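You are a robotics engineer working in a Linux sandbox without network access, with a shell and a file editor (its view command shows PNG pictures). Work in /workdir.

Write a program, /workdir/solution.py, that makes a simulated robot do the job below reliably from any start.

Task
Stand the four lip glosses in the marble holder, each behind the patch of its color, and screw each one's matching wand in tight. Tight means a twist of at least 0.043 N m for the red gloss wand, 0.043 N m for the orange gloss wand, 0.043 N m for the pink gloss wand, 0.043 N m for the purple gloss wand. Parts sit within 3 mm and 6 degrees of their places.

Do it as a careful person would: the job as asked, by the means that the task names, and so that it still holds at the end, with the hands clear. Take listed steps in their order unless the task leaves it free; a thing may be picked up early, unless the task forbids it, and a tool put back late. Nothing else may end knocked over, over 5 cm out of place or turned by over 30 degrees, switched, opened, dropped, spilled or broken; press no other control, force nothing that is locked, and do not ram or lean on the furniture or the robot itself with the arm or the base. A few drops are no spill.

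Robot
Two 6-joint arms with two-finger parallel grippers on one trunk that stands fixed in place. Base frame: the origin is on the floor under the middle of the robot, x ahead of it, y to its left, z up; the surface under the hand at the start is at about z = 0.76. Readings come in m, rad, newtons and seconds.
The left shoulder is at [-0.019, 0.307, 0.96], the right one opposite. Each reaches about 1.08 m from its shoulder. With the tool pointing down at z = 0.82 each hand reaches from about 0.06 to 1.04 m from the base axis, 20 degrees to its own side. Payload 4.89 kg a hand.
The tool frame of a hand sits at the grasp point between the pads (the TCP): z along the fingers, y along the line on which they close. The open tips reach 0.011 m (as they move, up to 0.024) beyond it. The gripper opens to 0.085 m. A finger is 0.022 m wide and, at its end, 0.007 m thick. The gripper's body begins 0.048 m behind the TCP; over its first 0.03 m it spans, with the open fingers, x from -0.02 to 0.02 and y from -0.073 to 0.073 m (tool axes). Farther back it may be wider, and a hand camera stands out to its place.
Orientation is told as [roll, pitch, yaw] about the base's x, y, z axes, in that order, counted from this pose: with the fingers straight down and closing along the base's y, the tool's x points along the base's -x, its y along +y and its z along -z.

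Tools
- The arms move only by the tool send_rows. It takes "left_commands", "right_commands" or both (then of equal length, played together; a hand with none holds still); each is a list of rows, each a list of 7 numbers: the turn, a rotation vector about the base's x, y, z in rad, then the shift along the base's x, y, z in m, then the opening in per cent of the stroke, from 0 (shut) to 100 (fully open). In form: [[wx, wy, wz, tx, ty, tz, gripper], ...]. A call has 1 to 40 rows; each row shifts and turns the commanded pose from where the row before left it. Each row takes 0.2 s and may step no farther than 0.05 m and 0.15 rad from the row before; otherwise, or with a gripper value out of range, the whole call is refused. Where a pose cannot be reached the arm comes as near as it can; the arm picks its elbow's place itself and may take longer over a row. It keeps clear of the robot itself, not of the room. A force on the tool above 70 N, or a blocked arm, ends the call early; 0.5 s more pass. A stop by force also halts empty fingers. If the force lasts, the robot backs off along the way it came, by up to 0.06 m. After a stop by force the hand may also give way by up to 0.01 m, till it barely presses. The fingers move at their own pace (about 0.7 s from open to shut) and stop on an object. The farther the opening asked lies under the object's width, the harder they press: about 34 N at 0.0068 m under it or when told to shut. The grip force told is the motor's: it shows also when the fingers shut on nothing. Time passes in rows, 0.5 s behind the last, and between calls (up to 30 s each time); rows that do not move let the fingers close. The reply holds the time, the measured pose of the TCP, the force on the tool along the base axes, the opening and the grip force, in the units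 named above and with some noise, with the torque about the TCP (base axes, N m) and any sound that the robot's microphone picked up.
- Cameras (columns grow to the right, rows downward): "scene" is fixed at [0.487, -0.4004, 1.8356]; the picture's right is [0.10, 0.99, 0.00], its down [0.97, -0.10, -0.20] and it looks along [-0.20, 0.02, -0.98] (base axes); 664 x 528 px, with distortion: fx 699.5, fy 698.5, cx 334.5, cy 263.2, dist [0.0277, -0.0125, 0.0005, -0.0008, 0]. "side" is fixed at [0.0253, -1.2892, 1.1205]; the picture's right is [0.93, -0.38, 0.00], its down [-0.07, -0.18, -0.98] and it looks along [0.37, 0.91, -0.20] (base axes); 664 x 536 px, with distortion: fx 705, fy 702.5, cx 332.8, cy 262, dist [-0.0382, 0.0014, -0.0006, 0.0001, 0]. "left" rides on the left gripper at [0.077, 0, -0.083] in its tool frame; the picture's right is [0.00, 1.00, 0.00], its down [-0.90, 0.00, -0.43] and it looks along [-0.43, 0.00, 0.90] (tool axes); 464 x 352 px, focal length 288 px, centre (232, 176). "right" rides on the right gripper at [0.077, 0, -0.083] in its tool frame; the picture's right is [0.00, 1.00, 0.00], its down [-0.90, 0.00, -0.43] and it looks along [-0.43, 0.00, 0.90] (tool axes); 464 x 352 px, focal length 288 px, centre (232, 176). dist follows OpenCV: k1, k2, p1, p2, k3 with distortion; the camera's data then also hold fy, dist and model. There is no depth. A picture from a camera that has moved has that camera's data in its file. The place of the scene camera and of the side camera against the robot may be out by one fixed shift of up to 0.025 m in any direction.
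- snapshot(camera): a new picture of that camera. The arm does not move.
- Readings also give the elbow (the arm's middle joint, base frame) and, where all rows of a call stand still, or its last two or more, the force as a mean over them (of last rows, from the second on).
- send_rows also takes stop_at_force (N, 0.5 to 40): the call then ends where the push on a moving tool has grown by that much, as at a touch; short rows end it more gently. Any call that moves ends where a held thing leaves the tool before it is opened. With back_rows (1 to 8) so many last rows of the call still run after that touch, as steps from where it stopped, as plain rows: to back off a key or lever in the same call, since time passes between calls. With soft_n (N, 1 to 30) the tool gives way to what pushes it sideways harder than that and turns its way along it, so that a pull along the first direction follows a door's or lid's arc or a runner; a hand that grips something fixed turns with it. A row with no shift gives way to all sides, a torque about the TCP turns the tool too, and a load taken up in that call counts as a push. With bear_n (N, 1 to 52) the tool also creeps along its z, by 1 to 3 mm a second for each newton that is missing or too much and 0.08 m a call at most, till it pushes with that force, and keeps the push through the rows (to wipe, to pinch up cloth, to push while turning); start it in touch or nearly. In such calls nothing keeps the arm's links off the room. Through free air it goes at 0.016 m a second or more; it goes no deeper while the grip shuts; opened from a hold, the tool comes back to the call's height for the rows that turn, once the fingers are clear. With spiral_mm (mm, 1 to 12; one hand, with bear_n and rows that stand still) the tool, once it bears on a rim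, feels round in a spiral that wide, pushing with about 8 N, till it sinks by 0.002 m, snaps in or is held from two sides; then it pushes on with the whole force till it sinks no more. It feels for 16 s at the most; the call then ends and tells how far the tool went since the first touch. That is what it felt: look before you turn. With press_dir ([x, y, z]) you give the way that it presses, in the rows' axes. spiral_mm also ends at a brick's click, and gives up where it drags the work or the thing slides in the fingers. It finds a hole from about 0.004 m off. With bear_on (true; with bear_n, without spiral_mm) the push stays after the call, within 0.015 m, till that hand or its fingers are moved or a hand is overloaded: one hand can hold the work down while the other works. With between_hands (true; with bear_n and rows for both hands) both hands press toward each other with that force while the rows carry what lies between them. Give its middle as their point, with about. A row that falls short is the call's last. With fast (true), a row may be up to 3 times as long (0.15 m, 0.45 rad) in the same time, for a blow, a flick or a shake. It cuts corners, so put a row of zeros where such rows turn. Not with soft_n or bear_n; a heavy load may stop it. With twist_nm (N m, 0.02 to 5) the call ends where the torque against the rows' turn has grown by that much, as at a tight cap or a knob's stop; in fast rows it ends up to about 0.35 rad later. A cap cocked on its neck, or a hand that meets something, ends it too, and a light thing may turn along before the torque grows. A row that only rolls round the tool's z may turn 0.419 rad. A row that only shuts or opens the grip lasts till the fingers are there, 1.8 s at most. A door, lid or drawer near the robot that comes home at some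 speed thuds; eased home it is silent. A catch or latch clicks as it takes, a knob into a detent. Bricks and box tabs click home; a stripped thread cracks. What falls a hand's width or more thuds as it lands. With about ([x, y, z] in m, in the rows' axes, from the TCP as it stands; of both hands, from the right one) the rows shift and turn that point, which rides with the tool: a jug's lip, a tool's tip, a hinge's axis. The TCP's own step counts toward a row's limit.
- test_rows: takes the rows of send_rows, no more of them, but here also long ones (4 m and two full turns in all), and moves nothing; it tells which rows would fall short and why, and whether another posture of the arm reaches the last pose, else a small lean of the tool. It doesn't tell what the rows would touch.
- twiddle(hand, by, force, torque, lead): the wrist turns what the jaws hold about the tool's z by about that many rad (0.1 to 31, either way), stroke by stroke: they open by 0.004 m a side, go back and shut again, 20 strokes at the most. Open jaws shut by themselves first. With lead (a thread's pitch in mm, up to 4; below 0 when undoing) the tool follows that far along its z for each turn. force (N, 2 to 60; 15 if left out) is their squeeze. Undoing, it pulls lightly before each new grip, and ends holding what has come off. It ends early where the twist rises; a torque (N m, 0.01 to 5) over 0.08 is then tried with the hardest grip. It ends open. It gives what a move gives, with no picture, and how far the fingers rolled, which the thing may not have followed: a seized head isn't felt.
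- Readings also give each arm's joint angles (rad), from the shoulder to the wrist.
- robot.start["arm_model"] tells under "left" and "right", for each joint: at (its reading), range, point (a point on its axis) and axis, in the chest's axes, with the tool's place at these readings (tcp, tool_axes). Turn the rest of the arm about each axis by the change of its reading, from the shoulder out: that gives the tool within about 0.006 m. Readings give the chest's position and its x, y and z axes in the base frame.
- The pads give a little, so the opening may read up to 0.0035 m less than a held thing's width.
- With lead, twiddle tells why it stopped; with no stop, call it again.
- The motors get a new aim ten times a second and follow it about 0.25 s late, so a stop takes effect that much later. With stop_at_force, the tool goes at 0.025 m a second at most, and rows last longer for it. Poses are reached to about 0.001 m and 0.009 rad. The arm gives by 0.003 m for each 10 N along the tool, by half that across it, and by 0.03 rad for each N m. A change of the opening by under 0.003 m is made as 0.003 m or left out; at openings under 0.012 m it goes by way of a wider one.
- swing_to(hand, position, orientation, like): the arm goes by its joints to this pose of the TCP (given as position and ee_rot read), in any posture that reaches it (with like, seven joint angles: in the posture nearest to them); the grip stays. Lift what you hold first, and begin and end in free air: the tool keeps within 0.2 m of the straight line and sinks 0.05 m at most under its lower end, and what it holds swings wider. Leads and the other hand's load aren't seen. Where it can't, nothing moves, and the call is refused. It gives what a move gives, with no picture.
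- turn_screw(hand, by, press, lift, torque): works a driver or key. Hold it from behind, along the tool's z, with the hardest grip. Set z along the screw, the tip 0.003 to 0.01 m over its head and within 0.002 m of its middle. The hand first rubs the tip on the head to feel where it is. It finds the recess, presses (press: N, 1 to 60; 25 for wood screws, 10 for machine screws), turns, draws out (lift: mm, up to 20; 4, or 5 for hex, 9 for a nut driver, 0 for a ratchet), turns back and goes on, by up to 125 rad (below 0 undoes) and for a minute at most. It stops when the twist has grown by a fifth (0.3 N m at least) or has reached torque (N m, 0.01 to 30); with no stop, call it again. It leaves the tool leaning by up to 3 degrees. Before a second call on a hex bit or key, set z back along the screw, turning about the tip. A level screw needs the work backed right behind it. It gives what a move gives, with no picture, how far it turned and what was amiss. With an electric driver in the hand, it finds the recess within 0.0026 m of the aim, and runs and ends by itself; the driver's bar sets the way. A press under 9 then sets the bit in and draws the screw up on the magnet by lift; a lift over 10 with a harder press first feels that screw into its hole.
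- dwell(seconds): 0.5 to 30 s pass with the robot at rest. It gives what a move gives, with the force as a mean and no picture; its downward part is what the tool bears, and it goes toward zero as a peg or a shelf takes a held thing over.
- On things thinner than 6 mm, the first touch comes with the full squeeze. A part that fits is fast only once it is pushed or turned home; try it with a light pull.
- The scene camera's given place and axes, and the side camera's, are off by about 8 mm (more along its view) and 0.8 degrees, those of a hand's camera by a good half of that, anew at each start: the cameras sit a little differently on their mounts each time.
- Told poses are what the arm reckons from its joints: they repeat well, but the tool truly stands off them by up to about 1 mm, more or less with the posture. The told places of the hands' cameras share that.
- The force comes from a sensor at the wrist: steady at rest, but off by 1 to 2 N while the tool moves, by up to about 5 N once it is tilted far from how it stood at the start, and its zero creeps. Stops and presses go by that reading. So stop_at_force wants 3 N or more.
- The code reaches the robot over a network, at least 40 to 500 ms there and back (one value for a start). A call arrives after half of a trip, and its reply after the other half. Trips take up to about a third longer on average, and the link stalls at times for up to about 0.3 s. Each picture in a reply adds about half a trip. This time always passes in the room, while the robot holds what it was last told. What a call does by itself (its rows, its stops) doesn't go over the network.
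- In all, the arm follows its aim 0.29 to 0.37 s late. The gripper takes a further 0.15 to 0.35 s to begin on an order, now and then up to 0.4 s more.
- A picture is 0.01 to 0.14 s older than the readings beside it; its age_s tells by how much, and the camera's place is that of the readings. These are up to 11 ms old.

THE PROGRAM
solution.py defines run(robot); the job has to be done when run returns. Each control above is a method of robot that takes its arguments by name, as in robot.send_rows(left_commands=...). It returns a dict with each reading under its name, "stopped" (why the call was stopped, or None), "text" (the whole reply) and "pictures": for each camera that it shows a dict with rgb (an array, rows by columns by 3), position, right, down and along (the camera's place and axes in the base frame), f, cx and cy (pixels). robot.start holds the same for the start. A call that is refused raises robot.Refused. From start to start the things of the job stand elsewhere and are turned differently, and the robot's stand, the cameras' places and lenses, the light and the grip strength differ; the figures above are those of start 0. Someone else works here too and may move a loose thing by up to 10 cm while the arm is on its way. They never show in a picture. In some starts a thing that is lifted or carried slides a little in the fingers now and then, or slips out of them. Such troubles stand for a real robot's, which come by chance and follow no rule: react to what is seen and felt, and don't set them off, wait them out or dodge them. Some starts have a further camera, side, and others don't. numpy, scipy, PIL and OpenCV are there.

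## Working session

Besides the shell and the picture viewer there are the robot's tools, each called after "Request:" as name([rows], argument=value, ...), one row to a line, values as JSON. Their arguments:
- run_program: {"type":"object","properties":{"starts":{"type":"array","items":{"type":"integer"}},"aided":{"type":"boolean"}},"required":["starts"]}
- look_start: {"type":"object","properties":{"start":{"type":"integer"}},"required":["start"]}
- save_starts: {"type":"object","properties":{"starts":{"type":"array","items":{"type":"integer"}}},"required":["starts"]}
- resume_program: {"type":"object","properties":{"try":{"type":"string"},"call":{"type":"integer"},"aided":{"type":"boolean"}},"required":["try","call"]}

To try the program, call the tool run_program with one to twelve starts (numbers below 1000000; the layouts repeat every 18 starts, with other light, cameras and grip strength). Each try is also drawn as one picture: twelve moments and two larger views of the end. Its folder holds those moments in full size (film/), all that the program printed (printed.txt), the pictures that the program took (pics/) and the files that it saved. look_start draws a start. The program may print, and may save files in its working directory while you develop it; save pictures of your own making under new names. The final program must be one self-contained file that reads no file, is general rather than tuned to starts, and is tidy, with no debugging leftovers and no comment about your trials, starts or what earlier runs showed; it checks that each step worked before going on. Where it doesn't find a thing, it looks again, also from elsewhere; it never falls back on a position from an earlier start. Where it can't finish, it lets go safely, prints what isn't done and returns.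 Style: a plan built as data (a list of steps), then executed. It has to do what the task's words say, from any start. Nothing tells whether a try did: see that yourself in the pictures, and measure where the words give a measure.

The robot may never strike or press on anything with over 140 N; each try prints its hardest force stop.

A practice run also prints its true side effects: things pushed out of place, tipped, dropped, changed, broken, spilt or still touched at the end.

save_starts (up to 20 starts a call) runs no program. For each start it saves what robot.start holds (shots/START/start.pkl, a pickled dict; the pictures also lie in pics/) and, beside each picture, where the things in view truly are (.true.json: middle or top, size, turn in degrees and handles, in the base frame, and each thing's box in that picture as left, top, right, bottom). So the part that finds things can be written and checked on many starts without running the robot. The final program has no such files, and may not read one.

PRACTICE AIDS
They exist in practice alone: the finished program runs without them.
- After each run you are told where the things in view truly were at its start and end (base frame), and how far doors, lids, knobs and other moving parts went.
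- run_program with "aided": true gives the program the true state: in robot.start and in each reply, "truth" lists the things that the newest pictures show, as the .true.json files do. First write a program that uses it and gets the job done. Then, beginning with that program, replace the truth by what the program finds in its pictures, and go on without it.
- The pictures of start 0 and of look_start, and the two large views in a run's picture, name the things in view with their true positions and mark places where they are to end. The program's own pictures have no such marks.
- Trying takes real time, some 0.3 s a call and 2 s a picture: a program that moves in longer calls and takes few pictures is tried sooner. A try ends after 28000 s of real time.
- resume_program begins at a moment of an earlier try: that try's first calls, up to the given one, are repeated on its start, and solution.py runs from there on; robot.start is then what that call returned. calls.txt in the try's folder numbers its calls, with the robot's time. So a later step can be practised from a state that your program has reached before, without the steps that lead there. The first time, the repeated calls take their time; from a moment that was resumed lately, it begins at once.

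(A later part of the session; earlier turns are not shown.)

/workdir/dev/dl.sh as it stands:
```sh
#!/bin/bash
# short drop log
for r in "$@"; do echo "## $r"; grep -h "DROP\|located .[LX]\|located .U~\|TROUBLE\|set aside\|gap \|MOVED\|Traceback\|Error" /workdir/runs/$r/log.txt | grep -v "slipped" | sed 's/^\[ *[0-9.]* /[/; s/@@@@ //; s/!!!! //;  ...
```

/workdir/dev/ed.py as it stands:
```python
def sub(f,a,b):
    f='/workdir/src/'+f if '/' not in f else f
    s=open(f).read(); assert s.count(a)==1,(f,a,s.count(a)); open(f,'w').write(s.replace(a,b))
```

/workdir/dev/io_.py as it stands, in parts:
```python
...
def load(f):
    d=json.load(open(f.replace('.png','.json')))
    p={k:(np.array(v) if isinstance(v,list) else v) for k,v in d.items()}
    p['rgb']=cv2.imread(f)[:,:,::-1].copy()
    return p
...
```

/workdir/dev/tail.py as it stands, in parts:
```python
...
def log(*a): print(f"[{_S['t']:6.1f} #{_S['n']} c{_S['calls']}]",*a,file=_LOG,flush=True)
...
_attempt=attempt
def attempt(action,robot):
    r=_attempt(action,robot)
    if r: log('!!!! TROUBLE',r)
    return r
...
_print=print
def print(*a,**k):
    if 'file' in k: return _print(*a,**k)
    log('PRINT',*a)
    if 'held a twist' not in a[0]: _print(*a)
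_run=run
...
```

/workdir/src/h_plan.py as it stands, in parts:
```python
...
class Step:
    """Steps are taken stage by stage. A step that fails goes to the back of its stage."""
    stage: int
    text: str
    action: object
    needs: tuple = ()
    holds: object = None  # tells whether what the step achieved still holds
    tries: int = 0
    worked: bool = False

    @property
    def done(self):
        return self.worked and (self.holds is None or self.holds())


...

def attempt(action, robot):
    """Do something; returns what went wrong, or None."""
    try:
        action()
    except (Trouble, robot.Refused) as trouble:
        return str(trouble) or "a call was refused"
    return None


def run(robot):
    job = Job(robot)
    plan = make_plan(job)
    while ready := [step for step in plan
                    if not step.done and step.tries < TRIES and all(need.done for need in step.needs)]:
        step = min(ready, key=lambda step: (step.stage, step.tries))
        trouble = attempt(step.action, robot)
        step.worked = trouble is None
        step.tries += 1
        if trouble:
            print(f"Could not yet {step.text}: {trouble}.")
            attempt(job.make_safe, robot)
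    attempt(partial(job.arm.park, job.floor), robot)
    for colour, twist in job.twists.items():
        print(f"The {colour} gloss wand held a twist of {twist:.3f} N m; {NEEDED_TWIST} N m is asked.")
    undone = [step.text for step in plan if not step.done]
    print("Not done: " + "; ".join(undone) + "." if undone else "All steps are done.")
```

Request:
run_program(starts=[1,3,5,7], aided=true)

```text
start 1: the program crashed; ended at 300 s after 180 calls; force stops 0; side effects: none; picture: runs/016_start1/film.png
truly, at the start (base frame, m): red lip gloss middle [0.568, -0.245, 0.794], turned -155.0 degrees; orange lip gloss middle [0.499, -0.274, 0.794], turned 83.0 degrees; pink lip gloss middle [0.408, -0.183, 0.794], turned -147.0 degrees; purple lip gloss middle [0.362, -0.283, 0.794], turned -37.0 degrees; red gloss wand middle [0.478, -0.658, 0.808], turned -69.0 degrees; orange gloss wand middle [0.4, -0.688, 0.808], turned -69.0 degrees; pink gloss wand middle [0.518, -0.644, 0.808], turned -69.0 degrees; purple gloss wand middle [0.439, -0.673, 0.808], turned -69.0 degrees; wand block middle [0.459, -0.666, 0.786], turned -69.0 degrees; face cloth middle [0.742, -0.002, 0.763], its own corners [[0.599, 0.125, 0.764], [0.613, -0.134, 0.763], [0.876, -0.123, 0.763], [0.861, 0.136, 0.765]], 100% lying open
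truly, at the end (base frame, m): red lip gloss middle [0.504, -0.372, 0.805], turned -180.0 degrees; orange lip gloss middle [0.503, -0.417, 0.805], turned 91.0 degrees; pink lip gloss middle [0.504, -0.464, 0.804], turned 180.0 degrees; purple lip gloss middle [0.504, -0.509, 0.805], turned 0.0 degrees; red gloss wand middle [0.504, -0.372, 0.831], turned -71.0 degrees; orange gloss wand middle [0.475, -0.505, 0.806], turned -36.0 degrees; pink gloss wand middle [0.518, -0.644, 0.808], turned -69.0 degrees; purple gloss wand middle [0.439, -0.673, 0.808], turned -69.0 degrees; marble holder middle [0.49, -0.44, 0.778], turned -90.0 degrees; wand block middle [0.459, -0.666, 0.786], turned -69.0 degrees; bangle middle [0.71, -0.48, 0.765], turned -90.0 degrees
truly, parts that move: silver hair clip arm turns from 0 (shut) to 24 (open) degrees: -0 at the start, -0 to -0 on the way, -0 at the end; gold hair clip arm turns from 0 (shut) to 24 (open) degrees: -0 at the start, -0 to -0 on the way, -0 at the end; mirror light knob turns from 0 (shut) to 120 (open) degrees: 0 at the start, 0 to 0 on the way, 0 at the end; mirror head turns from 0 (shut) to 180 (open) degrees: 0 at the start, 0 to 0 on the way, 0 at the end; black hair clip arm turns from 0 (shut) to 24 (open) degrees: -0 at the start, -0 to -0 on the way, -0 at the end; palette lid turns from 0 (shut) to 135 (open) degrees: -0 at the start, -0 to -0 on the way, -0 at the end
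Could not yet stand the red lip gloss behind its patch: the lip gloss slipped out of the fingers.
Could not yet stand the purple lip gloss behind its patch: the lip gloss slipped out of the fingers.
Could not yet put the red gloss wand into its lip gloss: the gloss wand slipped out of the fingers.
Could not yet put the orange gloss wand into its lip gloss: the gloss wand slipped out of the fingers.
Traceback (most recent call last):
  File "solution.py", line 1557, in run
    try: _run(_R(robot))
         ~~~~^^^^^^^^^^^
  File "solution.py", line 1471, in run
    trouble = attempt(step.action, robot)
  File "solution.py", line 1542, in attempt
    r=_attempt(action,robot)
  File "solution.py", line 1459, in attempt
    action()
    ~~~~~~^^
  File "solution.py", line 1515, in g
    t0=_time.process_time(); r=f(*a,**k)
                               ~^^^^^^^^
  File "solution.py", line 1515, in g
    t0=_time.process_time(); r=f(*a,**k)
                               ~^^^^^^^^
  File "solution.py", line 1309, in bring
    part = self.locate(shape, colour)
  File "solution.py", line 1515, in g
    t0=_time.process_time(); r=f(*a,**k)
                               ~^^^^^^^^
  File "solution.py", line 1183, in locate
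    self.inspect(min(unchecked, key=lambda part: apart(part.middle, self.arm.hand[:3, 3])))
    ~~~~~~~~~~~~^^^^^^^^^^^^^^^^^^^^^^^^^^^^^^^^^^^^^^^^^^^^^^^^^^^^^^^^^^^^^^^^^^^^^^^^^^^
  File "solution.py", line 1168, in inspect
    turns = [(0.28, 0), (-0.12, 0)] + [(0.15, 0.4)] * (part.doubt > 0.05)
                                      ~~~~~~~~~~~~~~^~~~~~~~~~~~~~~~~~~~~
TypeError: can't multiply sequence by non-int of type 'numpy.bool'

start 3: the program crashed; ended at 443 s after 231 calls; force stops 0; side effects: none; picture: runs/016_start3/film.png
truly, at the start (base frame, m): red lip gloss middle [0.685, 0.0, 0.794], turned 51.0 degrees; orange lip gloss middle [0.594, -0.153, 0.794], turned -60.0 degrees; pink lip gloss middle [0.661, 0.077, 0.794], turned 7.0 degrees; purple lip gloss middle [0.607, -0.193, 0.794], turned -56.0 degrees; red gloss wand middle [0.867, -0.336, 0.808], turned -66.0 degrees; orange gloss wand middle [0.79, -0.37, 0.808], turned -66.0 degrees; pink gloss wand middle [0.906, -0.319, 0.808], turned -66.0 degrees; purple gloss wand middle [0.829, -0.353, 0.808], turned -66.0 degrees; face cloth middle [0.631, 0.347, 0.763], its own corners [[0.441, 0.335, 0.764], [0.635, 0.162, 0.763], [0.812, 0.356, 0.763], [0.619, 0.529, 0.765]], 100% lying open; brush washing bowl middle [0.806, 0.184, 0.786], turned -45.0 degrees
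truly, at the end (base frame, m): red lip gloss middle [0.725, -0.083, 0.804], turned 46.0 degrees; orange lip gloss middle [0.757, -0.115, 0.804], turned -45.0 degrees; pink lip gloss middle [0.79, -0.148, 0.804], turned -45.0 degrees; purple lip gloss middle [0.822, -0.181, 0.804], turned -135.0 degrees; red gloss wand middle [0.725, -0.083, 0.831], turned -67.0 degrees; orange gloss wand middle [0.757, -0.115, 0.831], turned -29.0 degrees; pink gloss wand middle [0.79, -0.148, 0.831], turned -18.0 degrees; purple gloss wand middle [0.759, -0.015, 0.77], turned 144.0 degrees; marble holder middle [0.764, -0.141, 0.778], turned -45.0 degrees; wand block middle [0.848, -0.345, 0.786], turned -66.0 degrees; bangle middle [0.948, -0.014, 0.765], turned -45.0 degrees; mirror light knob middle [1.19, -0.183, 0.79], turned to 0.0 degrees (shut 0.0, open 120.0)
truly, parts that move: silver hair clip arm turns from 0 (shut) to 24 (open) degrees: -0 at the start, -0 to -0 on the way, -0 at the end; gold hair clip arm turns from 0 (shut) to 24 (open) degrees: -0 at the start, -0 to -0 on the way, -0 at the end; mirror light knob turns from 0 (shut) to 120 (open) degrees: 0 at the start, 0 to 0 on the way, 0 at the end; black hair clip arm turns from 0 (shut) to 24 (open) degrees: -0 at the start, -0 to -0 on the way, -0 at the end
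Could not yet stand the orange lip gloss behind its patch: the lip gloss slipped out of the fingers.
Could not yet stand the pink lip gloss behind its patch: the lip gloss slipped out of the fingers.
Could not yet stand the purple lip gloss behind its patch: the lip gloss slipped out of the fingers.
Could not yet put the red gloss wand into its lip gloss: the gloss wand slipped out of the fingers.
Could not yet put the orange gloss wand into its lip gloss: the gloss wand slipped out of the fingers.
Could not yet put the pink gloss wand into its lip gloss: the gloss wand slipped out of the fingers.
Could not yet put the purple gloss wand into its lip gloss: the gloss wand slipped out of the fingers.
Traceback (most recent call last):
  File "solution.py", line 1557, in run
    try: _run(_R(robot))
         ~~~~^^^^^^^^^^^
  File "solution.py", line 1471, in run
    trouble = attempt(step.action, robot)
  File "solution.py", line 1542, in attempt
    r=_attempt(action,robot)
  File "solution.py", line 1459, in attempt
    action()
    ~~~~~~^^
  File "solution.py", line 1515, in g
    t0=_time.process_time(); r=f(*a,**k)
                               ~^^^^^^^^
  File "solution.py", line 1515, in g
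    t0=_time.process_time(); r=f(*a,**k)
                               ~^^^^^^^^
  File "solution.py", line 1309, in bring
    part = self.locate(shape, colour)
  File "solution.py", line 1515, in g
    t0=_time.process_time(); r=f(*a,**k)
                               ~^^^^^^^^
  File "solution.py", line 1183, in locate
    self.inspect(min(unchecked, key=lambda part: apart(part.middle, self.arm.hand[:3, 3])))
    ~~~~~~~~~~~~^^^^^^^^^^^^^^^^^^^^^^^^^^^^^^^^^^^^^^^^^^^^^^^^^^^^^^^^^^^^^^^^^^^^^^^^^^^
  File "solution.py", line 1168, in inspect
    turns = [(0.28, 0), (-0.12, 0)] + [(0.15, 0.4)] * (part.doubt > 0.05)
                                      ~~~~~~~~~~~~~~^~~~~~~~~~~~~~~~~~~~~
TypeError: can't multiply sequence by non-int of type 'numpy.bool'

start 5: the program crashed; ended at 277 s after 178 calls; force stops 0; side effects: none; picture: runs/016_start5/film.png
truly, at the start (base frame, m): red lip gloss middle [0.511, -0.398, 0.794], turned -59.0 degrees; orange lip gloss middle [0.602, -0.278, 0.794], turned -76.0 degrees; pink lip gloss middle [0.549, -0.278, 0.794], turned -89.0 degrees; purple lip gloss middle [0.496, -0.274, 0.794], turned -51.0 degrees; red gloss wand middle [0.581, -0.669, 0.808], turned -80.0 degrees; orange gloss wand middle [0.499, -0.683, 0.808], turned -80.0 degrees; pink gloss wand middle [0.623, -0.661, 0.808], turned -80.0 degrees; purple gloss wand middle [0.54, -0.676, 0.808], turned -80.0 degrees; wand block middle [0.561, -0.672, 0.786], turned -80.0 degrees; marble holder middle [0.59, -0.44, 0.778], turned -90.0 degrees
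truly, at the end (base frame, m): red lip gloss middle [0.604, -0.371, 0.804], turned -90.0 degrees; orange lip gloss middle [0.604, -0.417, 0.805], turned -90.0 degrees; pink lip gloss middle [0.603, -0.463, 0.805], turned -90.0 degrees; purple lip gloss middle [0.604, -0.509, 0.805], turned -91.0 degrees; red gloss wand middle [0.604, -0.371, 0.831], turned -79.0 degrees; orange gloss wand middle [0.604, -0.619, 0.77], turned 128.0 degrees; pink gloss wand middle [0.623, -0.661, 0.808], turned -80.0 degrees; purple gloss wand middle [0.54, -0.676, 0.808], turned -80.0 degrees; wand block middle [0.561, -0.672, 0.786], turned -80.0 degrees; marble holder middle [0.59, -0.44, 0.778], turned -90.0 degrees; bangle middle [0.81, -0.48, 0.765], turned -90.0 degrees; mirror head middle [0.928, -0.766, 1.088], turned to 0.0 degrees (shut 0.0, open 180.0)
truly, parts that move: gold hair clip arm turns from 0 (shut) to 24 (open) degrees: -0 at the start, -0 to -0 on the way, -0 at the end; black hair clip arm turns from 0 (shut) to 24 (open) degrees: -0 at the start, -0 to -0 on the way, -0 at the end; silver hair clip arm turns from 0 (shut) to 24 (open) degrees: -0 at the start, -0 to -0 on the way, -0 at the end; mirror light knob turns from 0 (shut) to 120 (open) degrees: 0 at the start, 0 to 0 on the way, 0 at the end; mirror head turns from 0 (shut) to 180 (open) degrees: 0 at the start, 0 to 0 on the way, 0 at the end
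Could not yet stand the red lip gloss behind its patch: the lip gloss slipped out of the fingers.
Could not yet put the red gloss wand into its lip gloss: the gloss wand slipped out of the fingers.
Could not yet put the orange gloss wand into its lip gloss: the gloss wand slipped out of the fingers.
Traceback (most recent call last):
  File "solution.py", line 1557, in run
    try: _run(_R(robot))
         ~~~~^^^^^^^^^^^
  File "solution.py", line 1471, in run
    trouble = attempt(step.action, robot)
  File "solution.py", line 1542, in attempt
    r=_attempt(action,robot)
  File "solution.py", line 1459, in attempt
    action()
    ~~~~~~^^
  File "solution.py", line 1515, in g
    t0=_time.process_time(); r=f(*a,**k)
                               ~^^^^^^^^
  File "solution.py", line 1515, in g
    t0=_time.process_time(); r=f(*a,**k)
                               ~^^^^^^^^
  File "solution.py", line 1309, in bring
    part = self.locate(shape, colour)
  File "solution.py", line 1515, in g
    t0=_time.process_time(); r=f(*a,**k)
                               ~^^^^^^^^
  File "solution.py", line 1183, in locate
    self.inspect(min(unchecked, key=lambda part: apart(part.middle, self.arm.hand[:3, 3])))
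    ~~~~~~~~~~~~^^^^^^^^^^^^^^^^^^^^^^^^^^^^^^^^^^^^^^^^^^^^^^^^^^^^^^^^^^^^^^^^^^^^^^^^^^^
  File "solution.py", line 1168, in inspect
    turns = [(0.28, 0), (-0.12, 0)] + [(0.15, 0.4)] * (part.doubt > 0.05)
                                      ~~~~~~~~~~~~~~^~~~~~~~~~~~~~~~~~~~~
TypeError: can't multiply sequence by non-int of type 'numpy.bool'

start 7: the program crashed; ended at 284 s after 145 calls; force stops 0; side effects: none; picture: runs/016_start7/film.png
truly, at the start (base frame, m): red lip gloss middle [0.491, -0.335, 0.794], turned -104.0 degrees; orange lip gloss middle [0.409, -0.253, 0.794], turned 152.0 degrees; pink lip gloss middle [0.513, -0.273, 0.794], turned 73.0 degrees; purple lip gloss middle [0.332, -0.451, 0.794], turned -107.0 degrees; red gloss wand middle [0.458, -0.728, 0.808], turned -96.0 degrees; orange gloss wand middle [0.374, -0.72, 0.808], turned -96.0 degrees; pink gloss wand middle [0.499, -0.732, 0.808], turned -96.0 degrees; purple gloss wand middle [0.416, -0.724, 0.808], turned -96.0 degrees; marble holder middle [0.49, -0.49, 0.778], turned -90.0 degrees; face cloth middle [0.742, -0.052, 0.763], its own corners [[0.599, 0.075, 0.764], [0.613, -0.184, 0.763], [0.876, -0.173, 0.763], [0.861, 0.086, 0.765]], 100% lying open; wand block middle [0.437, -0.726, 0.786], turned -96.0 degrees; brush washing bowl middle [0.75, -0.29, 0.786], turned -90.0 degrees
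truly, at the end (base frame, m): red lip gloss middle [0.504, -0.422, 0.804], turned -90.0 degrees; orange lip gloss middle [0.504, -0.466, 0.805], turned 180.0 degrees; pink lip gloss middle [0.504, -0.513, 0.805], turned 90.0 degrees; purple lip gloss middle [0.503, -0.559, 0.805], turned -90.0 degrees; red gloss wand middle [0.504, -0.422, 0.831], turned -103.0 degrees; orange gloss wand middle [0.45, -0.582, 0.806], turned -39.0 degrees; pink gloss wand middle [0.499, -0.732, 0.808], turned -96.0 degrees; purple gloss wand middle [0.416, -0.724, 0.808], turned -96.0 degrees; marble holder middle [0.49, -0.49, 0.778], turned -90.0 degrees; wand block middle [0.437, -0.726, 0.786], turned -96.0 degrees; bangle middle [0.71, -0.53, 0.765], turned -90.0 degrees
truly, parts that move: silver hair clip arm turns from 0 (shut) to 24 (open) degrees: -0 at the start, -0 to -0 on the way, -0 at the end; gold hair clip arm turns from 0 (shut) to 24 (open) degrees: -0 at the start, -0 to -0 on the way, -0 at the end; mirror head turns from 0 (shut) to 180 (open) degrees: 0 at the start, 0 to 0 on the way, 0 at the end; mirror light knob turns from 0 (shut) to 120 (open) degrees: 0 at the start, 0 to 0 on the way, 0 at the end; black hair clip arm turns from 0 (shut) to 24 (open) degrees: -0 at the start, -0 to -0 on the way, -0 at the end
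Could not yet put the red gloss wand into its lip gloss: the gloss wand slipped out of the fingers.
Could not yet put the orange gloss wand into its lip gloss: the gloss wand slipped out of the fingers.
Traceback (most recent call last):
  File "solution.py", line 1557, in run
    try: _run(_R(robot))
         ~~~~^^^^^^^^^^^
  File "solution.py", line 1471, in run
    trouble = attempt(step.action, robot)
  File "solution.py", line 1542, in attempt
    r=_attempt(action,robot)
  File "solution.py", line 1459, in attempt
    action()
    ~~~~~~^^
  File "solution.py", line 1515, in g
    t0=_time.process_time(); r=f(*a,**k)
                               ~^^^^^^^^
  File "solution.py", line 1515, in g
    t0=_time.process_time(); r=f(*a,**k)
                               ~^^^^^^^^
  File "solution.py", line 1309, in bring
    part = self.locate(shape, colour)
  File "solution.py", line 1515, in g
    t0=_time.process_time(); r=f(*a,**k)
                               ~^^^^^^^^
  File "solution.py", line 1183, in locate
    self.inspect(min(unchecked, key=lambda part: apart(part.middle, self.arm.hand[:3, 3])))
    ~~~~~~~~~~~~^^^^^^^^^^^^^^^^^^^^^^^^^^^^^^^^^^^^^^^^^^^^^^^^^^^^^^^^^^^^^^^^^^^^^^^^^^^
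  File "solution.py", line 1168, in inspect
    turns = [(0.28, 0), (-0.12, 0)] + [(0.15, 0.4)] * (part.doubt > 0.05)
                                      ~~~~~~~~~~~~~~^~~~~~~~~~~~~~~~~~~~~
TypeError: can't multiply sequence by non-int of type 'numpy.bool'
```

```bash
cd /workdir/dev; python3 - <<'EOF'
from ed import sub
sub('g_job.py','''[(0.28, 0), (-0.12, 0)] + [(0.15, 0.4)] * (part.doubt > 0.05)''','''[(0.28, 0), (-0.12, 0), (0.15, 0.4)][:2 if part.upright and part.doubt < 0.05 else 3]''')
h='h_plan.py'
sub(h,'A step that fails goes to the back of its stage.','A step that fails twice goes to the back of its stage.')
sub(h,'(step.stage, step.tries))','(step.stage, step.tries // 2))')
sub(h,'''def attempt(action, robot):
    """Do something; returns what went wrong, or None."""
    try:
        action()
    except (Trouble, robot.Refused) as trouble:
        return str(trouble) or "a call was refused"
''','''def attempt(action):
    """Do something; returns what went wrong, or None. Whatever it was, the hands can then be made safe."""
    try:
        action()
    except Exception as trouble:
        return str(trouble) if isinstance(trouble, Trouble) else repr(trouble)
''')
s=open('/workdir/src/'+h).read().replace('attempt(step.action, robot)','attempt(step.action)').replace('attempt(job.make_safe, robot)','attempt(job.make_safe)').replace('job.floor), robot)','job.floor))'); open('/workdir/src/'+h,'w').write(s)
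t='/workdir/dev/tail.py'
sub(t,'''def attempt(action,robot):
    r=_attempt(action,robot)
''','''def attempt(action):
    def act():
        try: action()
        except Trouble: raise
        except Exception: log(_tb.format_exc()); raise
    r=_attempt(act)
''')
sub(t,"if 'held a twist' not in a[0]: _print(*a)","if 'held a twist' not in a[0] and 'Could not yet' not in a[0]: _print(*a)")
EOF
bash mk.sh dev/drop.py; bash dl.sh 016_start1 016_start3 016_start5 016_start7 | grep -v "Traceback\|Error"
```

```text
## 016_start1
[#20 c43] DROP T red at [ 0.568 -0.248  0.906] foot 0.847
[#38 c100] DROP T purple at [ 0.504 -0.51   0.908] foot 0.847
[#58 c157] DROP W red at [ 0.504 -0.373  0.93 ] foot 0.859
[#63 c173] DROP W orange at [ 0.452 -0.555  0.953] foot 0.882
## 016_start3
[#29 c74] DROP T pink at [0.678 0.045 0.915] foot 0.855
[#34 c90] DROP T purple at [ 0.821 -0.18   0.905] foot 0.846
[#43 c120] located lL* [0.6793, 0.0835, 0.7692] s0.73 m1.17 pink+0.48 axis [0.02 1.   0.  ] TRUE ([0.681, 0.088, 0.769], 90) uv [ 0.106  0.219 -0.028]
[#43 c120] == set aside
[#46 c133] located lL* [0.5427, -0.0787, 0.7681] s0.75 m1.22 pink+0.59 axis [-0.7  -0.72  0.01] TRUE ([0.541, -0.082, 0.769], 90) uv [-0.113  0.199 -0.028]
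[#61 c174] DROP W red at [ 0.724 -0.083  0.917] foot 0.846
[#66 c190] DROP W orange at [ 0.756 -0.115  0.953] foot 0.882
[#72 c208] DROP W pink at [ 0.789 -0.148  0.953] foot 0.882
[#77 c224] DROP W purple at [ 0.821 -0.18   0.953] foot 0.882
## 016_start5
[#25 c54] DROP T red at [ 0.605 -0.371  0.888] foot 0.827
[#58 c151] DROP W red at [ 0.605 -0.372  0.931] foot 0.86
[#65 c171] DROP W orange at [ 0.539 -0.585  0.953] foot 0.882
## 016_start7
[#45 c122] DROP W red at [ 0.503 -0.421  0.921] foot 0.85
[#50 c138] DROP W orange at [ 0.438 -0.593  0.953] foot 0.882
```

Request:
run_program(starts=[1,3,5,7], aided=true)

```text
start 1: the program ran to its end; ended at 845 s after 387 calls; force stops 0; side effects: none; picture: runs/017_start1/film.png
truly, at the start (base frame, m): red lip gloss middle [0.568, -0.245, 0.794], turned -155.0 degrees; orange lip gloss middle [0.499, -0.274, 0.794], turned 83.0 degrees; pink lip gloss middle [0.408, -0.183, 0.794], turned -147.0 degrees; purple lip gloss middle [0.362, -0.283, 0.794], turned -37.0 degrees; red gloss wand middle [0.478, -0.658, 0.808], turned -69.0 degrees; orange gloss wand middle [0.4, -0.688, 0.808], turned -69.0 degrees; pink gloss wand middle [0.518, -0.644, 0.808], turned -69.0 degrees; purple gloss wand middle [0.439, -0.673, 0.808], turned -69.0 degrees; wand block middle [0.459, -0.666, 0.786], turned -69.0 degrees; face cloth middle [0.742, -0.002, 0.763], its own corners [[0.599, 0.125, 0.764], [0.613, -0.134, 0.763], [0.876, -0.123, 0.763], [0.861, 0.136, 0.765]], 100% lying open
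truly, at the end (base frame, m): red lip gloss middle [0.504, -0.371, 0.804], turned -1.0 degrees; orange lip gloss middle [0.504, -0.417, 0.804], turned 89.0 degrees; pink lip gloss middle [0.503, -0.462, 0.805], turned 180.0 degrees; purple lip gloss middle [0.504, -0.492, 0.818], turned 0.0 degrees; red gloss wand middle [0.504, -0.371, 0.826], turned 134.0 degrees; orange gloss wand middle [0.504, -0.417, 0.826], turned 177.0 degrees; pink gloss wand middle [0.518, -0.644, 0.808], turned -69.0 degrees; purple gloss wand middle [0.439, -0.673, 0.808], turned -69.0 degrees; marble holder middle [0.49, -0.44, 0.778], turned -90.0 degrees; wand block middle [0.459, -0.666, 0.786], turned -69.0 degrees
truly, parts that move: silver hair clip arm turns from 0 (shut) to 24 (open) degrees: -0 at the start, -0 to -0 on the way, -0 at the end; gold hair clip arm turns from 0 (shut) to 24 (open) degrees: -0 at the start, -0 to -0 on the way, -0 at the end; mirror light knob turns from 0 (shut) to 120 (open) degrees: 0 at the start, 0 to 0 on the way, 0 at the end; mirror head turns from 0 (shut) to 180 (open) degrees: 0 at the start, 0 to 0 on the way, 0 at the end; black hair clip arm turns from 0 (shut) to 24 (open) degrees: -0 at the start, -0 to -0 on the way, -0 at the end; palette lid turns from 0 (shut) to 135 (open) degrees: -0 at the start, -0 to -0 on the way, -0 at the end
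Not done: put the pink gloss wand into its lip gloss; screw the pink gloss wand in tight; stand the purple lip gloss behind its patch; put the purple gloss wand into its lip gloss; screw the purple gloss wand in tight.

start 3: the program ran to its end; ended at 826 s after 320 calls; force stops 0; side effects: none; picture: runs/017_start3/film.png
truly, at the start (base frame, m): red lip gloss middle [0.685, 0.0, 0.794], turned 51.0 degrees; orange lip gloss middle [0.594, -0.153, 0.794], turned -60.0 degrees; pink lip gloss middle [0.661, 0.077, 0.794], turned 7.0 degrees; purple lip gloss middle [0.607, -0.193, 0.794], turned -56.0 degrees; red gloss wand middle [0.867, -0.336, 0.808], turned -66.0 degrees; orange gloss wand middle [0.79, -0.37, 0.808], turned -66.0 degrees; pink gloss wand middle [0.906, -0.319, 0.808], turned -66.0 degrees; purple gloss wand middle [0.829, -0.353, 0.808], turned -66.0 degrees; face cloth middle [0.631, 0.347, 0.763], its own corners [[0.441, 0.335, 0.764], [0.635, 0.162, 0.763], [0.812, 0.356, 0.763], [0.619, 0.529, 0.765]], 100% lying open; brush washing bowl middle [0.806, 0.184, 0.786], turned -45.0 degrees
truly, at the end (base frame, m): red lip gloss middle [0.725, -0.083, 0.804], turned 44.0 degrees; orange lip gloss middle [0.757, -0.115, 0.804], turned -136.0 degrees; pink lip gloss middle [0.789, -0.148, 0.805], turned 45.0 degrees; purple lip gloss middle [0.822, -0.18, 0.804], turned -46.0 degrees; red gloss wand middle [0.725, -0.083, 0.826], turned -62.0 degrees; orange gloss wand middle [0.757, -0.115, 0.826], turned -102.0 degrees; pink gloss wand middle [0.789, -0.148, 0.826], turned -21.0 degrees; purple gloss wand middle [0.822, -0.18, 0.826], turned -35.0 degrees
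truly, parts that move: silver hair clip arm turns from 0 (shut) to 24 (open) degrees: -0 at the start, -0 to -0 on the way, -0 at the end; gold hair clip arm turns from 0 (shut) to 24 (open) degrees: -0 at the start, -0 to -0 on the way, -0 at the end; mirror light knob turns from 0 (shut) to 120 (open) degrees: 0 at the start, 0 to 0 on the way, 0 at the end
All steps are done.

start 5: the program ran to its end; ended at 622 s after 281 calls; force stops 0; side effects: none; picture: runs/017_start5/film.png
truly, at the start (base frame, m): red lip gloss middle [0.511, -0.398, 0.794], turned -59.0 degrees; orange lip gloss middle [0.602, -0.278, 0.794], turned -76.0 degrees; pink lip gloss middle [0.549, -0.278, 0.794], turned -89.0 degrees; purple lip gloss middle [0.496, -0.274, 0.794], turned -51.0 degrees; red gloss wand middle [0.581, -0.669, 0.808], turned -80.0 degrees; orange gloss wand middle [0.499, -0.683, 0.808], turned -80.0 degrees; pink gloss wand middle [0.623, -0.661, 0.808], turned -80.0 degrees; purple gloss wand middle [0.54, -0.676, 0.808], turned -80.0 degrees; wand block middle [0.561, -0.672, 0.786], turned -80.0 degrees; marble holder middle [0.59, -0.44, 0.778], turned -90.0 degrees
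truly, at the end (base frame, m): red lip gloss middle [0.604, -0.372, 0.805], turned -90.0 degrees; orange lip gloss middle [0.604, -0.417, 0.804], turned -92.0 degrees; pink lip gloss middle [0.603, -0.462, 0.805], turned -90.0 degrees; purple lip gloss middle [0.602, -0.492, 0.819], turned -90.0 degrees; red gloss wand middle [0.604, -0.372, 0.826], turned -76.0 degrees; orange gloss wand middle [0.604, -0.417, 0.826], turned 80.0 degrees; pink gloss wand middle [0.623, -0.661, 0.808], turned -80.0 degrees; purple gloss wand middle [0.54, -0.676, 0.808], turned -80.0 degrees; marble holder middle [0.59, -0.44, 0.778], turned -90.0 degrees; wand block middle [0.561, -0.672, 0.786], turned -80.0 degrees
truly, parts that move: gold hair clip arm turns from 0 (shut) to 24 (open) degrees: -0 at the start, -0 to -0 on the way, -0 at the end; black hair clip arm turns from 0 (shut) to 24 (open) degrees: -0 at the start, -0 to -0 on the way, -0 at the end; silver hair clip arm turns from 0 (shut) to 24 (open) degrees: -0 at the start, -0 to -0 on the way, -0 at the end; mirror light knob turns from 0 (shut) to 120 (open) degrees: 0 at the start, 0 to 0 on the way, 0 at the end; mirror head turns from 0 (shut) to 180 (open) degrees: 0 at the start, 0 to 0 on the way, 0 at the end
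The holder is not where it was; looking for it.
The holder is not where it was; looking for it.
The holder is not where it was; looking for it.
Not done: put the pink gloss wand into its lip gloss; screw the pink gloss wand in tight; stand the purple lip gloss behind its patch; put the purple gloss wand into its lip gloss; screw the purple gloss wand in tight.

start 7: the program ran to its end; ended at 734 s after 295 calls; force stops 0; side effects: none; picture: runs/017_start7/film.png
truly, at the start (base frame, m): red lip gloss middle [0.491, -0.335, 0.794], turned -104.0 degrees; orange lip gloss middle [0.409, -0.253, 0.794], turned 152.0 degrees; pink lip gloss middle [0.513, -0.273, 0.794], turned 73.0 degrees; purple lip gloss middle [0.332, -0.451, 0.794], turned -107.0 degrees; red gloss wand middle [0.458, -0.728, 0.808], turned -96.0 degrees; orange gloss wand middle [0.374, -0.72, 0.808], turned -96.0 degrees; pink gloss wand middle [0.499, -0.732, 0.808], turned -96.0 degrees; purple gloss wand middle [0.416, -0.724, 0.808], turned -96.0 degrees; marble holder middle [0.49, -0.49, 0.778], turned -90.0 degrees; face cloth middle [0.742, -0.052, 0.763], its own corners [[0.599, 0.075, 0.764], [0.613, -0.184, 0.763], [0.876, -0.173, 0.763], [0.861, 0.086, 0.765]], 100% lying open; wand block middle [0.437, -0.726, 0.786], turned -96.0 degrees; brush washing bowl middle [0.75, -0.29, 0.786], turned -90.0 degrees
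truly, at the end (base frame, m): red lip gloss middle [0.504, -0.421, 0.805], turned -91.0 degrees; orange lip gloss middle [0.499, -0.457, 0.824], turned -180.0 degrees; pink lip gloss middle [0.374, -0.289, 0.769], turned 0.0 degrees; purple lip gloss middle [0.503, -0.559, 0.805], turned 90.0 degrees; red gloss wand middle [0.458, -0.728, 0.808], turned -96.0 degrees; orange gloss wand middle [0.374, -0.72, 0.808], turned -96.0 degrees; pink gloss wand middle [0.499, -0.732, 0.808], turned -96.0 degrees; purple gloss wand middle [0.416, -0.724, 0.808], turned -96.0 degrees; marble holder middle [0.49, -0.49, 0.778], turned -90.0 degrees; wand block middle [0.437, -0.726, 0.786], turned -96.0 degrees
truly, parts that move: silver hair clip arm turns from 0 (shut) to 24 (open) degrees: -0 at the start, -0 to -0 on the way, -0 at the end; gold hair clip arm turns from 0 (shut) to 24 (open) degrees: -0 at the start, -0 to -0 on the way, -0 at the end; mirror head turns from 0 (shut) to 180 (open) degrees: 0 at the start, 0 to 0 on the way, 0 at the end; mirror light knob turns from 0 (shut) to 120 (open) degrees: 0 at the start, 0 to 0 on the way, 0 at the end; black hair clip arm turns from 0 (shut) to 24 (open) degrees: -0 at the start, -0 to -0 on the way, -0 at the end
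Not done: put the red gloss wand into its lip gloss; screw the red gloss wand in tight; stand the orange lip gloss behind its patch; put the orange gloss wand into its lip gloss; screw the orange gloss wand in tight; stand the pink lip gloss behind its patch; put the pink gloss wand into its lip gloss; screw the pink gloss wand in tight; put the purple gloss wand into its lip gloss; screw the purple gloss wand in tight.
```

```bash
cd /workdir/dev; N=15 bash dl.sh 017_start1 017_start5 017_start7; N=30 bash dl.sh 017_start3
```

```text
## 017_start1
[#20 c43] DROP T red at [ 0.555 -0.272  0.906] foot 0.847
[#28 c62] located lL* [0.5512, -0.2202, 0.7686] s0.82 m1.32 red+0.93 axis [-0.39  0.92 -0.  ] TRUE ([0.549, -0.214, 0.769], 90) uv [ 0.06   0.228 -0.028]
[#45 c112] TROUBLE the T meets the rim and does not go in
[#57 c159] DROP T purple at [ 0.503 -0.511  0.916] foot 0.856
[#62 c172] located lX~* [0.5044, -0.496, 0.8148] s0.63 m0.98 purple+0.60 axis [-0.    0.68  0.73] TRUE ([0.504, -0.492, 0.819], 40) uv [ 0.014 -0.05   0.022]
[#62 c172] == set aside
[#62 c172] TROUBLE the fingers have no room round the T
[#62 c174] located lL* [0.5512, -0.2224, 0.7693] s0.82 m1.31 red+0.95 axis [-0.39  0.92 -0.  ] TRUE ([0.549, -0.216, 0.769], 90) uv [ 0.06   0.226 -0.028]
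[#70 c199] located lX~* [0.5044, -0.496, 0.8148] s0.63 m0.98 purple+0.60 axis [-0.    0.68  0.73] TRUE ([0.504, -0.492, 0.819], 40) uv [ 0.014 -0.048  0.022]
[#70 c199] == set aside
[#70 c199] TROUBLE the fingers have no room round the T
[#70 c201] located lX~* [0.5044, -0.496, 0.8148] s0.63 m0.98 purple+0.60 axis [-0.    0.68  0.73] TRUE ([0.504, -0.492, 0.819], 40) uv [ 0.014 -0.048  0.022]
[#70 c201] == set aside
[#70 c201] TROUBLE the fingers have no room round the T
[#70 c203] located lX~* [0.5044, -0.496, 0.8148] s0.63 m0.98 purple+0.60 axis [-0.    0.68  0.73] TRUE ([0.504, -0.492, 0.819], 40) uv [ 0.014 -0.048  0.022]
## 017_start5
[#34 c92] DROP T purple at [ 0.605 -0.51   0.916] foot 0.856
[#42 c111] located lX~* [0.6032, -0.495, 0.816] s0.69 m1.01 purple+0.80 axis [-0.06  0.66  0.75] TRUE ([0.602, -0.492, 0.819], 41) uv [ 0.012 -0.051  0.022]
[#42 c111] == set aside
[#42 c111] TROUBLE the fingers have no room round the T
[#42 c113] located lX~* [0.6032, -0.495, 0.816] s0.69 m1.01 purple+0.80 axis [-0.06  0.66  0.75] TRUE ([0.602, -0.492, 0.819], 41) uv [ 0.012 -0.051  0.022]
[#42 c113] == set aside
[#42 c113] TROUBLE the fingers have no room round the T
[#42 c115] located lX~* [0.6032, -0.495, 0.816] s0.69 m1.01 purple+0.80 axis [-0.06  0.66  0.75] TRUE ([0.602, -0.492, 0.819], 41) uv [ 0.012 -0.051  0.022]
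[#42 c115] == set aside
[#42 c115] TROUBLE the fingers have no room round the T
[#42 c117] located lX~* [0.6032, -0.495, 0.816] s0.69 m1.01 purple+0.80 axis [-0.06  0.66  0.75] TRUE ([0.602, -0.492, 0.819], 41) uv [ 0.012 -0.051  0.022]
[#42 c117] == set aside
[#42 c117] TROUBLE the fingers have no room round the T
[#42 c119] located lX~* [0.6032, -0.495, 0.816] s0.69 m1.01 purple+0.80 axis [-0.06  0.66  0.75] TRUE ([0.602, -0.492, 0.819], 41) uv [ 0.012 -0.051  0.022]
[#42 c119] == set aside
## 017_start7
[#21 c45] DROP T red at [ 0.503 -0.421  0.906] foot 0.846
[#27 c63] DROP T orange at [ 0.504 -0.467  0.916] foot 0.856
[#44 c100] located lX~* [0.498, -0.4574, 0.8212] s0.70 m0.94 orange+0.30 axis [-0.11  0.36  0.92] TRUE ([0.499, -0.457, 0.824], 23) uv [0.01  0.033 0.027]
[#44 c100] == set aside
[#44 c100] TROUBLE the fingers have no room round the T
[#45 c107] DROP T pink at [ 0.512 -0.273  0.898] foot 0.837
[#50 c120] located lL* [0.5538, -0.2515, 0.7696] s0.67 m1.13 pink+0.44 axis [ 0.94  0.33 -0.01] TRUE ([0.559, -0.251, 0.769], 90) uv [ 0.07   0.239 -0.028]
[#50 c120] == set aside
[#54 c135] located lL* [0.3773, -0.2889, 0.7703] s0.77 m1.25 pink+0.58 axis [-1.    0.01  0.01] TRUE ([0.374, -0.289, 0.769], 90) uv [-0.115  0.201 -0.028]
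[#60 c149] TROUBLE the left arm fell short of its goal
[#61 c157] DROP T purple at [ 0.447 -0.523  0.906] foot 0.847
[#66 c170] located lL* [0.4055, -0.5227, 0.7697] s0.82 m1.26 purple+0.80 axis [-1.   -0.01  0.  ] TRUE ([0.403, -0.523, 0.769], 90) uv [-0.087 -0.032 -0.029]
[#66 c170] == set aside
[#70 c185] located lL* [0.3492, -0.5294, 0.7699] s0.82 m1.28 purple+0.81 axis [-0.7  -0.71 -0.  ] TRUE ([0.348, -0.533, 0.769], 90) uv [-0.142 -0.042 -0.029]
[#74 c200] located lX~* [0.498, -0.4574, 0.8212] s0.70 m0.94 orange+0.30 axis [-0.11  0.36  0.92] TRUE ([0.499, -0.457, 0.824], 22) uv [0.011 0.033 0.026]
## 017_start3
[#24 c58] DROP T orange at [ 0.712 -0.126  0.915] foot 0.855
[#34 c92] DROP T pink at [ 0.789 -0.147  0.91 ] foot 0.849
[#52 c141] DROP W red at [ 0.725 -0.082  0.93 ] foot 0.859
[#58 c168] DROP W orange at [ 0.766 -0.188  0.953] foot 0.881
[#63 c181] located gL~* [0.707, -0.173, 0.7705] s0.69 m1.12 orange+0.04 axis [-0.71  0.71  0.  ] TRUE ([0.723, -0.187, 0.77], 90) uv [-0.06  -0.004 -0.027]
[#63 c181] == set aside
[#67 c196] located gL~* [0.6616, -0.2391, 0.7713] s0.78 m1.28 orange+0.64 axis [-0.7  -0.71 -0.  ] TRUE ([0.677, -0.224, 0.77], 90) uv [-0.119  0.002 -0.027]
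[#76 c234] DROP W pink at [ 0.789 -0.147  0.944] foot 0.873
[#82 c262] DROP W purple at [ 0.825 -0.279  0.953] foot 0.882
[#87 c275] located gL~* [0.9063, -0.2527, 0.7698] s0.77 m1.16 purple+0.86 axis [0.52 0.85 0.  ] TRUE ([0.897, -0.27, 0.77], 90) uv [ 0.004 -0.186 -0.027]
[#87 c275] == set aside
[#91 c290] located gL~* [0.6905, -0.269, 0.7713] s0.84 m1.37 purple+0.70 axis [-0.71 -0.71 -0.  ] TRUE ([0.706, -0.254, 0.77], 90) uv [-0.119 -0.039 -0.027]
[#97 c319]    gap red 1.3
[#97 c319]    gap orange -0.5
[#97 c319]    gap pink -0.9
[#97 c319]    gap purple 1.2
```

```bash
cd /workdir; f(){ cut -c1-150 | sed 's/^\[ *[0-9.]* /[/; s/gloss wand/W/g; s/lip gloss/T/g'; }; sed -n '/#28 c62.*located/,/#45 c112.*TROUBLE/p' runs/017_start1/log.txt | grep -v "holder True" | f | awk 'NR<16 || /stopped/ || /miss/' | head -44; sed -n '/#54 c135.*located/,/#61 c157/p' runs/017_start7/log.txt | f | head -16; sed -n '/#74 c200.*located/,$p' runs/017_start7/log.txt | grep "TROUBLE" | f | cut -d' ' -f3- | sort | uniq -c
```

```text
[#28 c62] located lL* [0.5512, -0.2202, 0.7686] s0.82 m1.32 red+0.93 axis [-0.39  0.92 -0.  ] TRUE ([0.549, -0.214, 0.769], 90) uv [ 0.06   0.2
[#28 c62] transfer ('right', 0.38, 'lean', -0.7, [-16.8, 0.0, 60.0], 17.5, 36.5, 0.26, 0.13) 0.0s
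[#29 c64]    refit T 0.84 [-0.8, 0.3, -0.0]
[#30 c69]    held 0.66 foot [-32.6, -0.6, -63.0] d [-4.9, -0.6, -5.6] tilt [0.643 0.   ] 0.3s
[#30 c69]    miss [-0.2, 2.0, 83.6]
[#31 c72]    held 0.74 foot [-29.5, -0.6, -59.0] d [-1.8, -0.6, -1.7] tilt [0.643 0.   ] 0.2s
[#31 c72]    miss [-0.5, 0.7, 37.3]
[#32 c74]    held 0.75 foot [-29.4, -0.5, -59.7] d [-1.7, -0.5, -2.4] tilt [0.643 0.   ] 0.3s
[#32 c74]    miss [-0.4, 1.3, 36.9]
[#33 c76]    held 0.75 foot [-29.0, -0.5, -58.8] d [-1.3, -0.5, -1.5] tilt [0.643 0.   ] 0.2s
[#33 c76]    miss [0.1, -0.2, 37.7]
[#33 c78]     send_rows right [0.5042, -0.3898, 0.8566] [-0.8, -1.1, 2.5] 0.0179 stopped in row 6 (right hand): touch
[#34 c80]    held 0.72 foot [-30.9, -0.5, -60.2] d [-3.2, -0.5, -2.8] tilt [0.644 0.   ] 0.3s
[#34 c80]    miss [-1.1, -0.8, 25.8]
[#35 c82]    held 0.66 foot [-26.6, -0.4, -58.2] d [1.0, -0.4, -0.9] tilt [0.642 0.   ] 0.2s
[#35 c82]    miss [-0.1, 2.0, 34.0]
[#36 c84]    miss [0.3, 0.1, 34.0]
[#36 c86]     send_rows right [0.504, -0.3906, 0.8565] [-1.2, -0.6, 1.9] 0.0179 stopped in row 4 (right hand): touch
[#37 c88]    miss [0.6, -1.6, 26.3]
[#38 c90]    miss [1.0, -0.2, 25.3]
[#38 c92]     send_rows right [0.505, -0.3894, 0.8563] [-0.5, -0.6, 3.2] 0.0179 stopped in row 5 (right hand): touch
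[#39 c94]    miss [0.6, -0.6, 25.7]
[#40 c96]    miss [-1.4, 0.1, 25.2]
[#40 c98]     send_rows right [0.5031, -0.3891, 0.8562] [-1.3, -0.1, 3.6] 0.0179 stopped in row 5 (right hand): touch
[#41 c100]    miss [-0.9, 0.4, 24.8]
[#42 c102]    miss [0.7, 1.7, 27.6]
[#43 c104]    miss [-0.1, 1.3, 36.5]
[#43 c106]     send_rows right [0.505, -0.3887, 0.8554] [-0.6, -0.7, 1.4] 0.0179 stopped in row 5 (right hand): touch
[#44 c108]    miss [-0.1, 0.2, 25.3]
[#45 c110]    miss [-0.0, -1.5, 34.3]
[#45 c112]     send_rows right [0.5041, -0.3896, 0.8564] [-0.6, 0.1, 2.5] 0.0179 stopped in row 5 (right hand): touch
[#54 c135] located lL* [0.3773, -0.2889, 0.7703] s0.77 m1.25 pink+0.58 axis [-1.    0.01  0.01] TRUE ([0.374, -0.289, 0.769], 90) uv [-0.115  0
[#54 c135] transfer ('left', 0.96, 'lean', -0.7, [-16.8, 0.0, 60.0], 17.5, 36.5, 0.27, 0.29) 0.0s
[#55 c138] guess 0.71 [ 0.491 -0.49   0.797] 0.0 0.2s
[#60 c148] calibrate left True 0.93 [-0.9, -1.1, -2.7, -0.5, 2.2, 4.2] [489.4, -490.0, 797.6] 0.4
[#60 c149]     send_rows left [0.389, -0.3469, 0.9144] [1.3, 0.3, -0.8] 0.0367 left hand out of reach, approached as far as the arm can: row 10
[#60 c149] !!!! TROUBLE the left arm fell short of its goal
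[#60 c149] PRINT Could not yet stand the pink T behind its patch: the left arm fell short of its goal.
[#60 c151] ==== bring T purple
[#60 c151] located lU* [0.3317, -0.4509, 0.7905] s0.78 m1.17 purple+0.50 axis [ 0. -0.  1.] TRUE ([0.332, -0.451, 0.794], 0) uv [-0.157  0.04  
[#60 c151] transfer ('right', 0.57, 'lean', 0.15, [0.0, 0.0, 60.0], 17.5, 36.5, 0.02, 0.0) 0.0s
[#61 c154]    refit T 0.83 [0.5, -0.2, -0.0]
[#61 c157] @@@@ DROP T purple at [ 0.447 -0.523  0.906] foot 0.847
     10 !!!! TROUBLE no pose of the arm gives a view of the place
      4 !!!! TROUBLE the fingers have no room round the T
      6 !!!! TROUBLE the left arm fell short of its goal
```

```bash
cd /workdir; python3 - <<'EOF'
import pickle,glob,numpy as np
for f in sorted(glob.glob('shots/*/start.pkl'),key=lambda f:int(f.split('/')[1]))[:18]:
    s=pickle.load(open(f,'rb')); print(f.split('/')[1],np.round(s['left_position'],2),np.round(s['right_position'],2),np.round(s['chest position'],2),end=' | ' if int(f.split('/')[1])%2==0 else '\n')
EOF
```

```text
0 [ 0.47 -0.03  1.11] [ 0.35 -0.89  1.09] [ 0.   -0.    0.96] | 1 [ 0.47 -0.05  1.12] [ 0.31 -0.78  1.1 ] [ 0.   -0.    0.96]
2 [0.61 0.39 1.03] [ 0.66 -0.16  1.03] [-0.    0.    0.96] | 3 [0.54 0.15 1.08] [ 0.49 -0.27  1.11] [-0.   -0.    0.96]
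4 [ 0.56 -0.03  1.05] [ 0.29 -0.76  1.02] [-0.   -0.    0.96] | 5 [ 0.38 -0.08  1.11] [ 0.49 -0.55  1.1 ] [ 0.   -0.    0.96]
6 [ 0.47 -0.04  1.12] [ 0.38 -0.56  1.04] [ 0.   -0.    0.96] | 7 [ 0.56 -0.01  1.04] [ 0.37 -0.53  1.09] [0.   0.   0.96]
8 [ 0.47 -0.08  1.05] [ 0.16 -0.8   1.1 ] [0.   0.   0.96] | 9 [0.52 0.21 1.07] [ 0.52 -0.22  1.11] [-0.   -0.    0.96]
10 [0.54 0.14 1.04] [ 0.62 -0.46  1.06] [-0.    0.    0.96] | 11 [0.5  0.33 1.04] [ 0.65 -0.16  1.02] [ 0.   -0.    0.96]
12 [0.56 0.27 1.11] [ 0.63 -0.35  1.12] [ 0.   -0.    0.96] | 13 [0.52 0.2  1.1 ] [ 0.5  -0.34  1.04] [-0.   -0.    0.96]
14 [ 0.56 -0.02  1.05] [ 0.31 -0.79  1.08] [-0.   -0.    0.96] | 15 [0.55 0.23 1.05] [ 0.61 -0.21  1.05] [-0.   -0.    0.96]
16 [ 0.56 -0.02  1.03] [ 0.35 -0.89  1.06] [0.   0.   0.96] | 17 [0.55 0.08 1.1 ] [ 0.62 -0.38  1.04] [ 0.   -0.    0.96]
```

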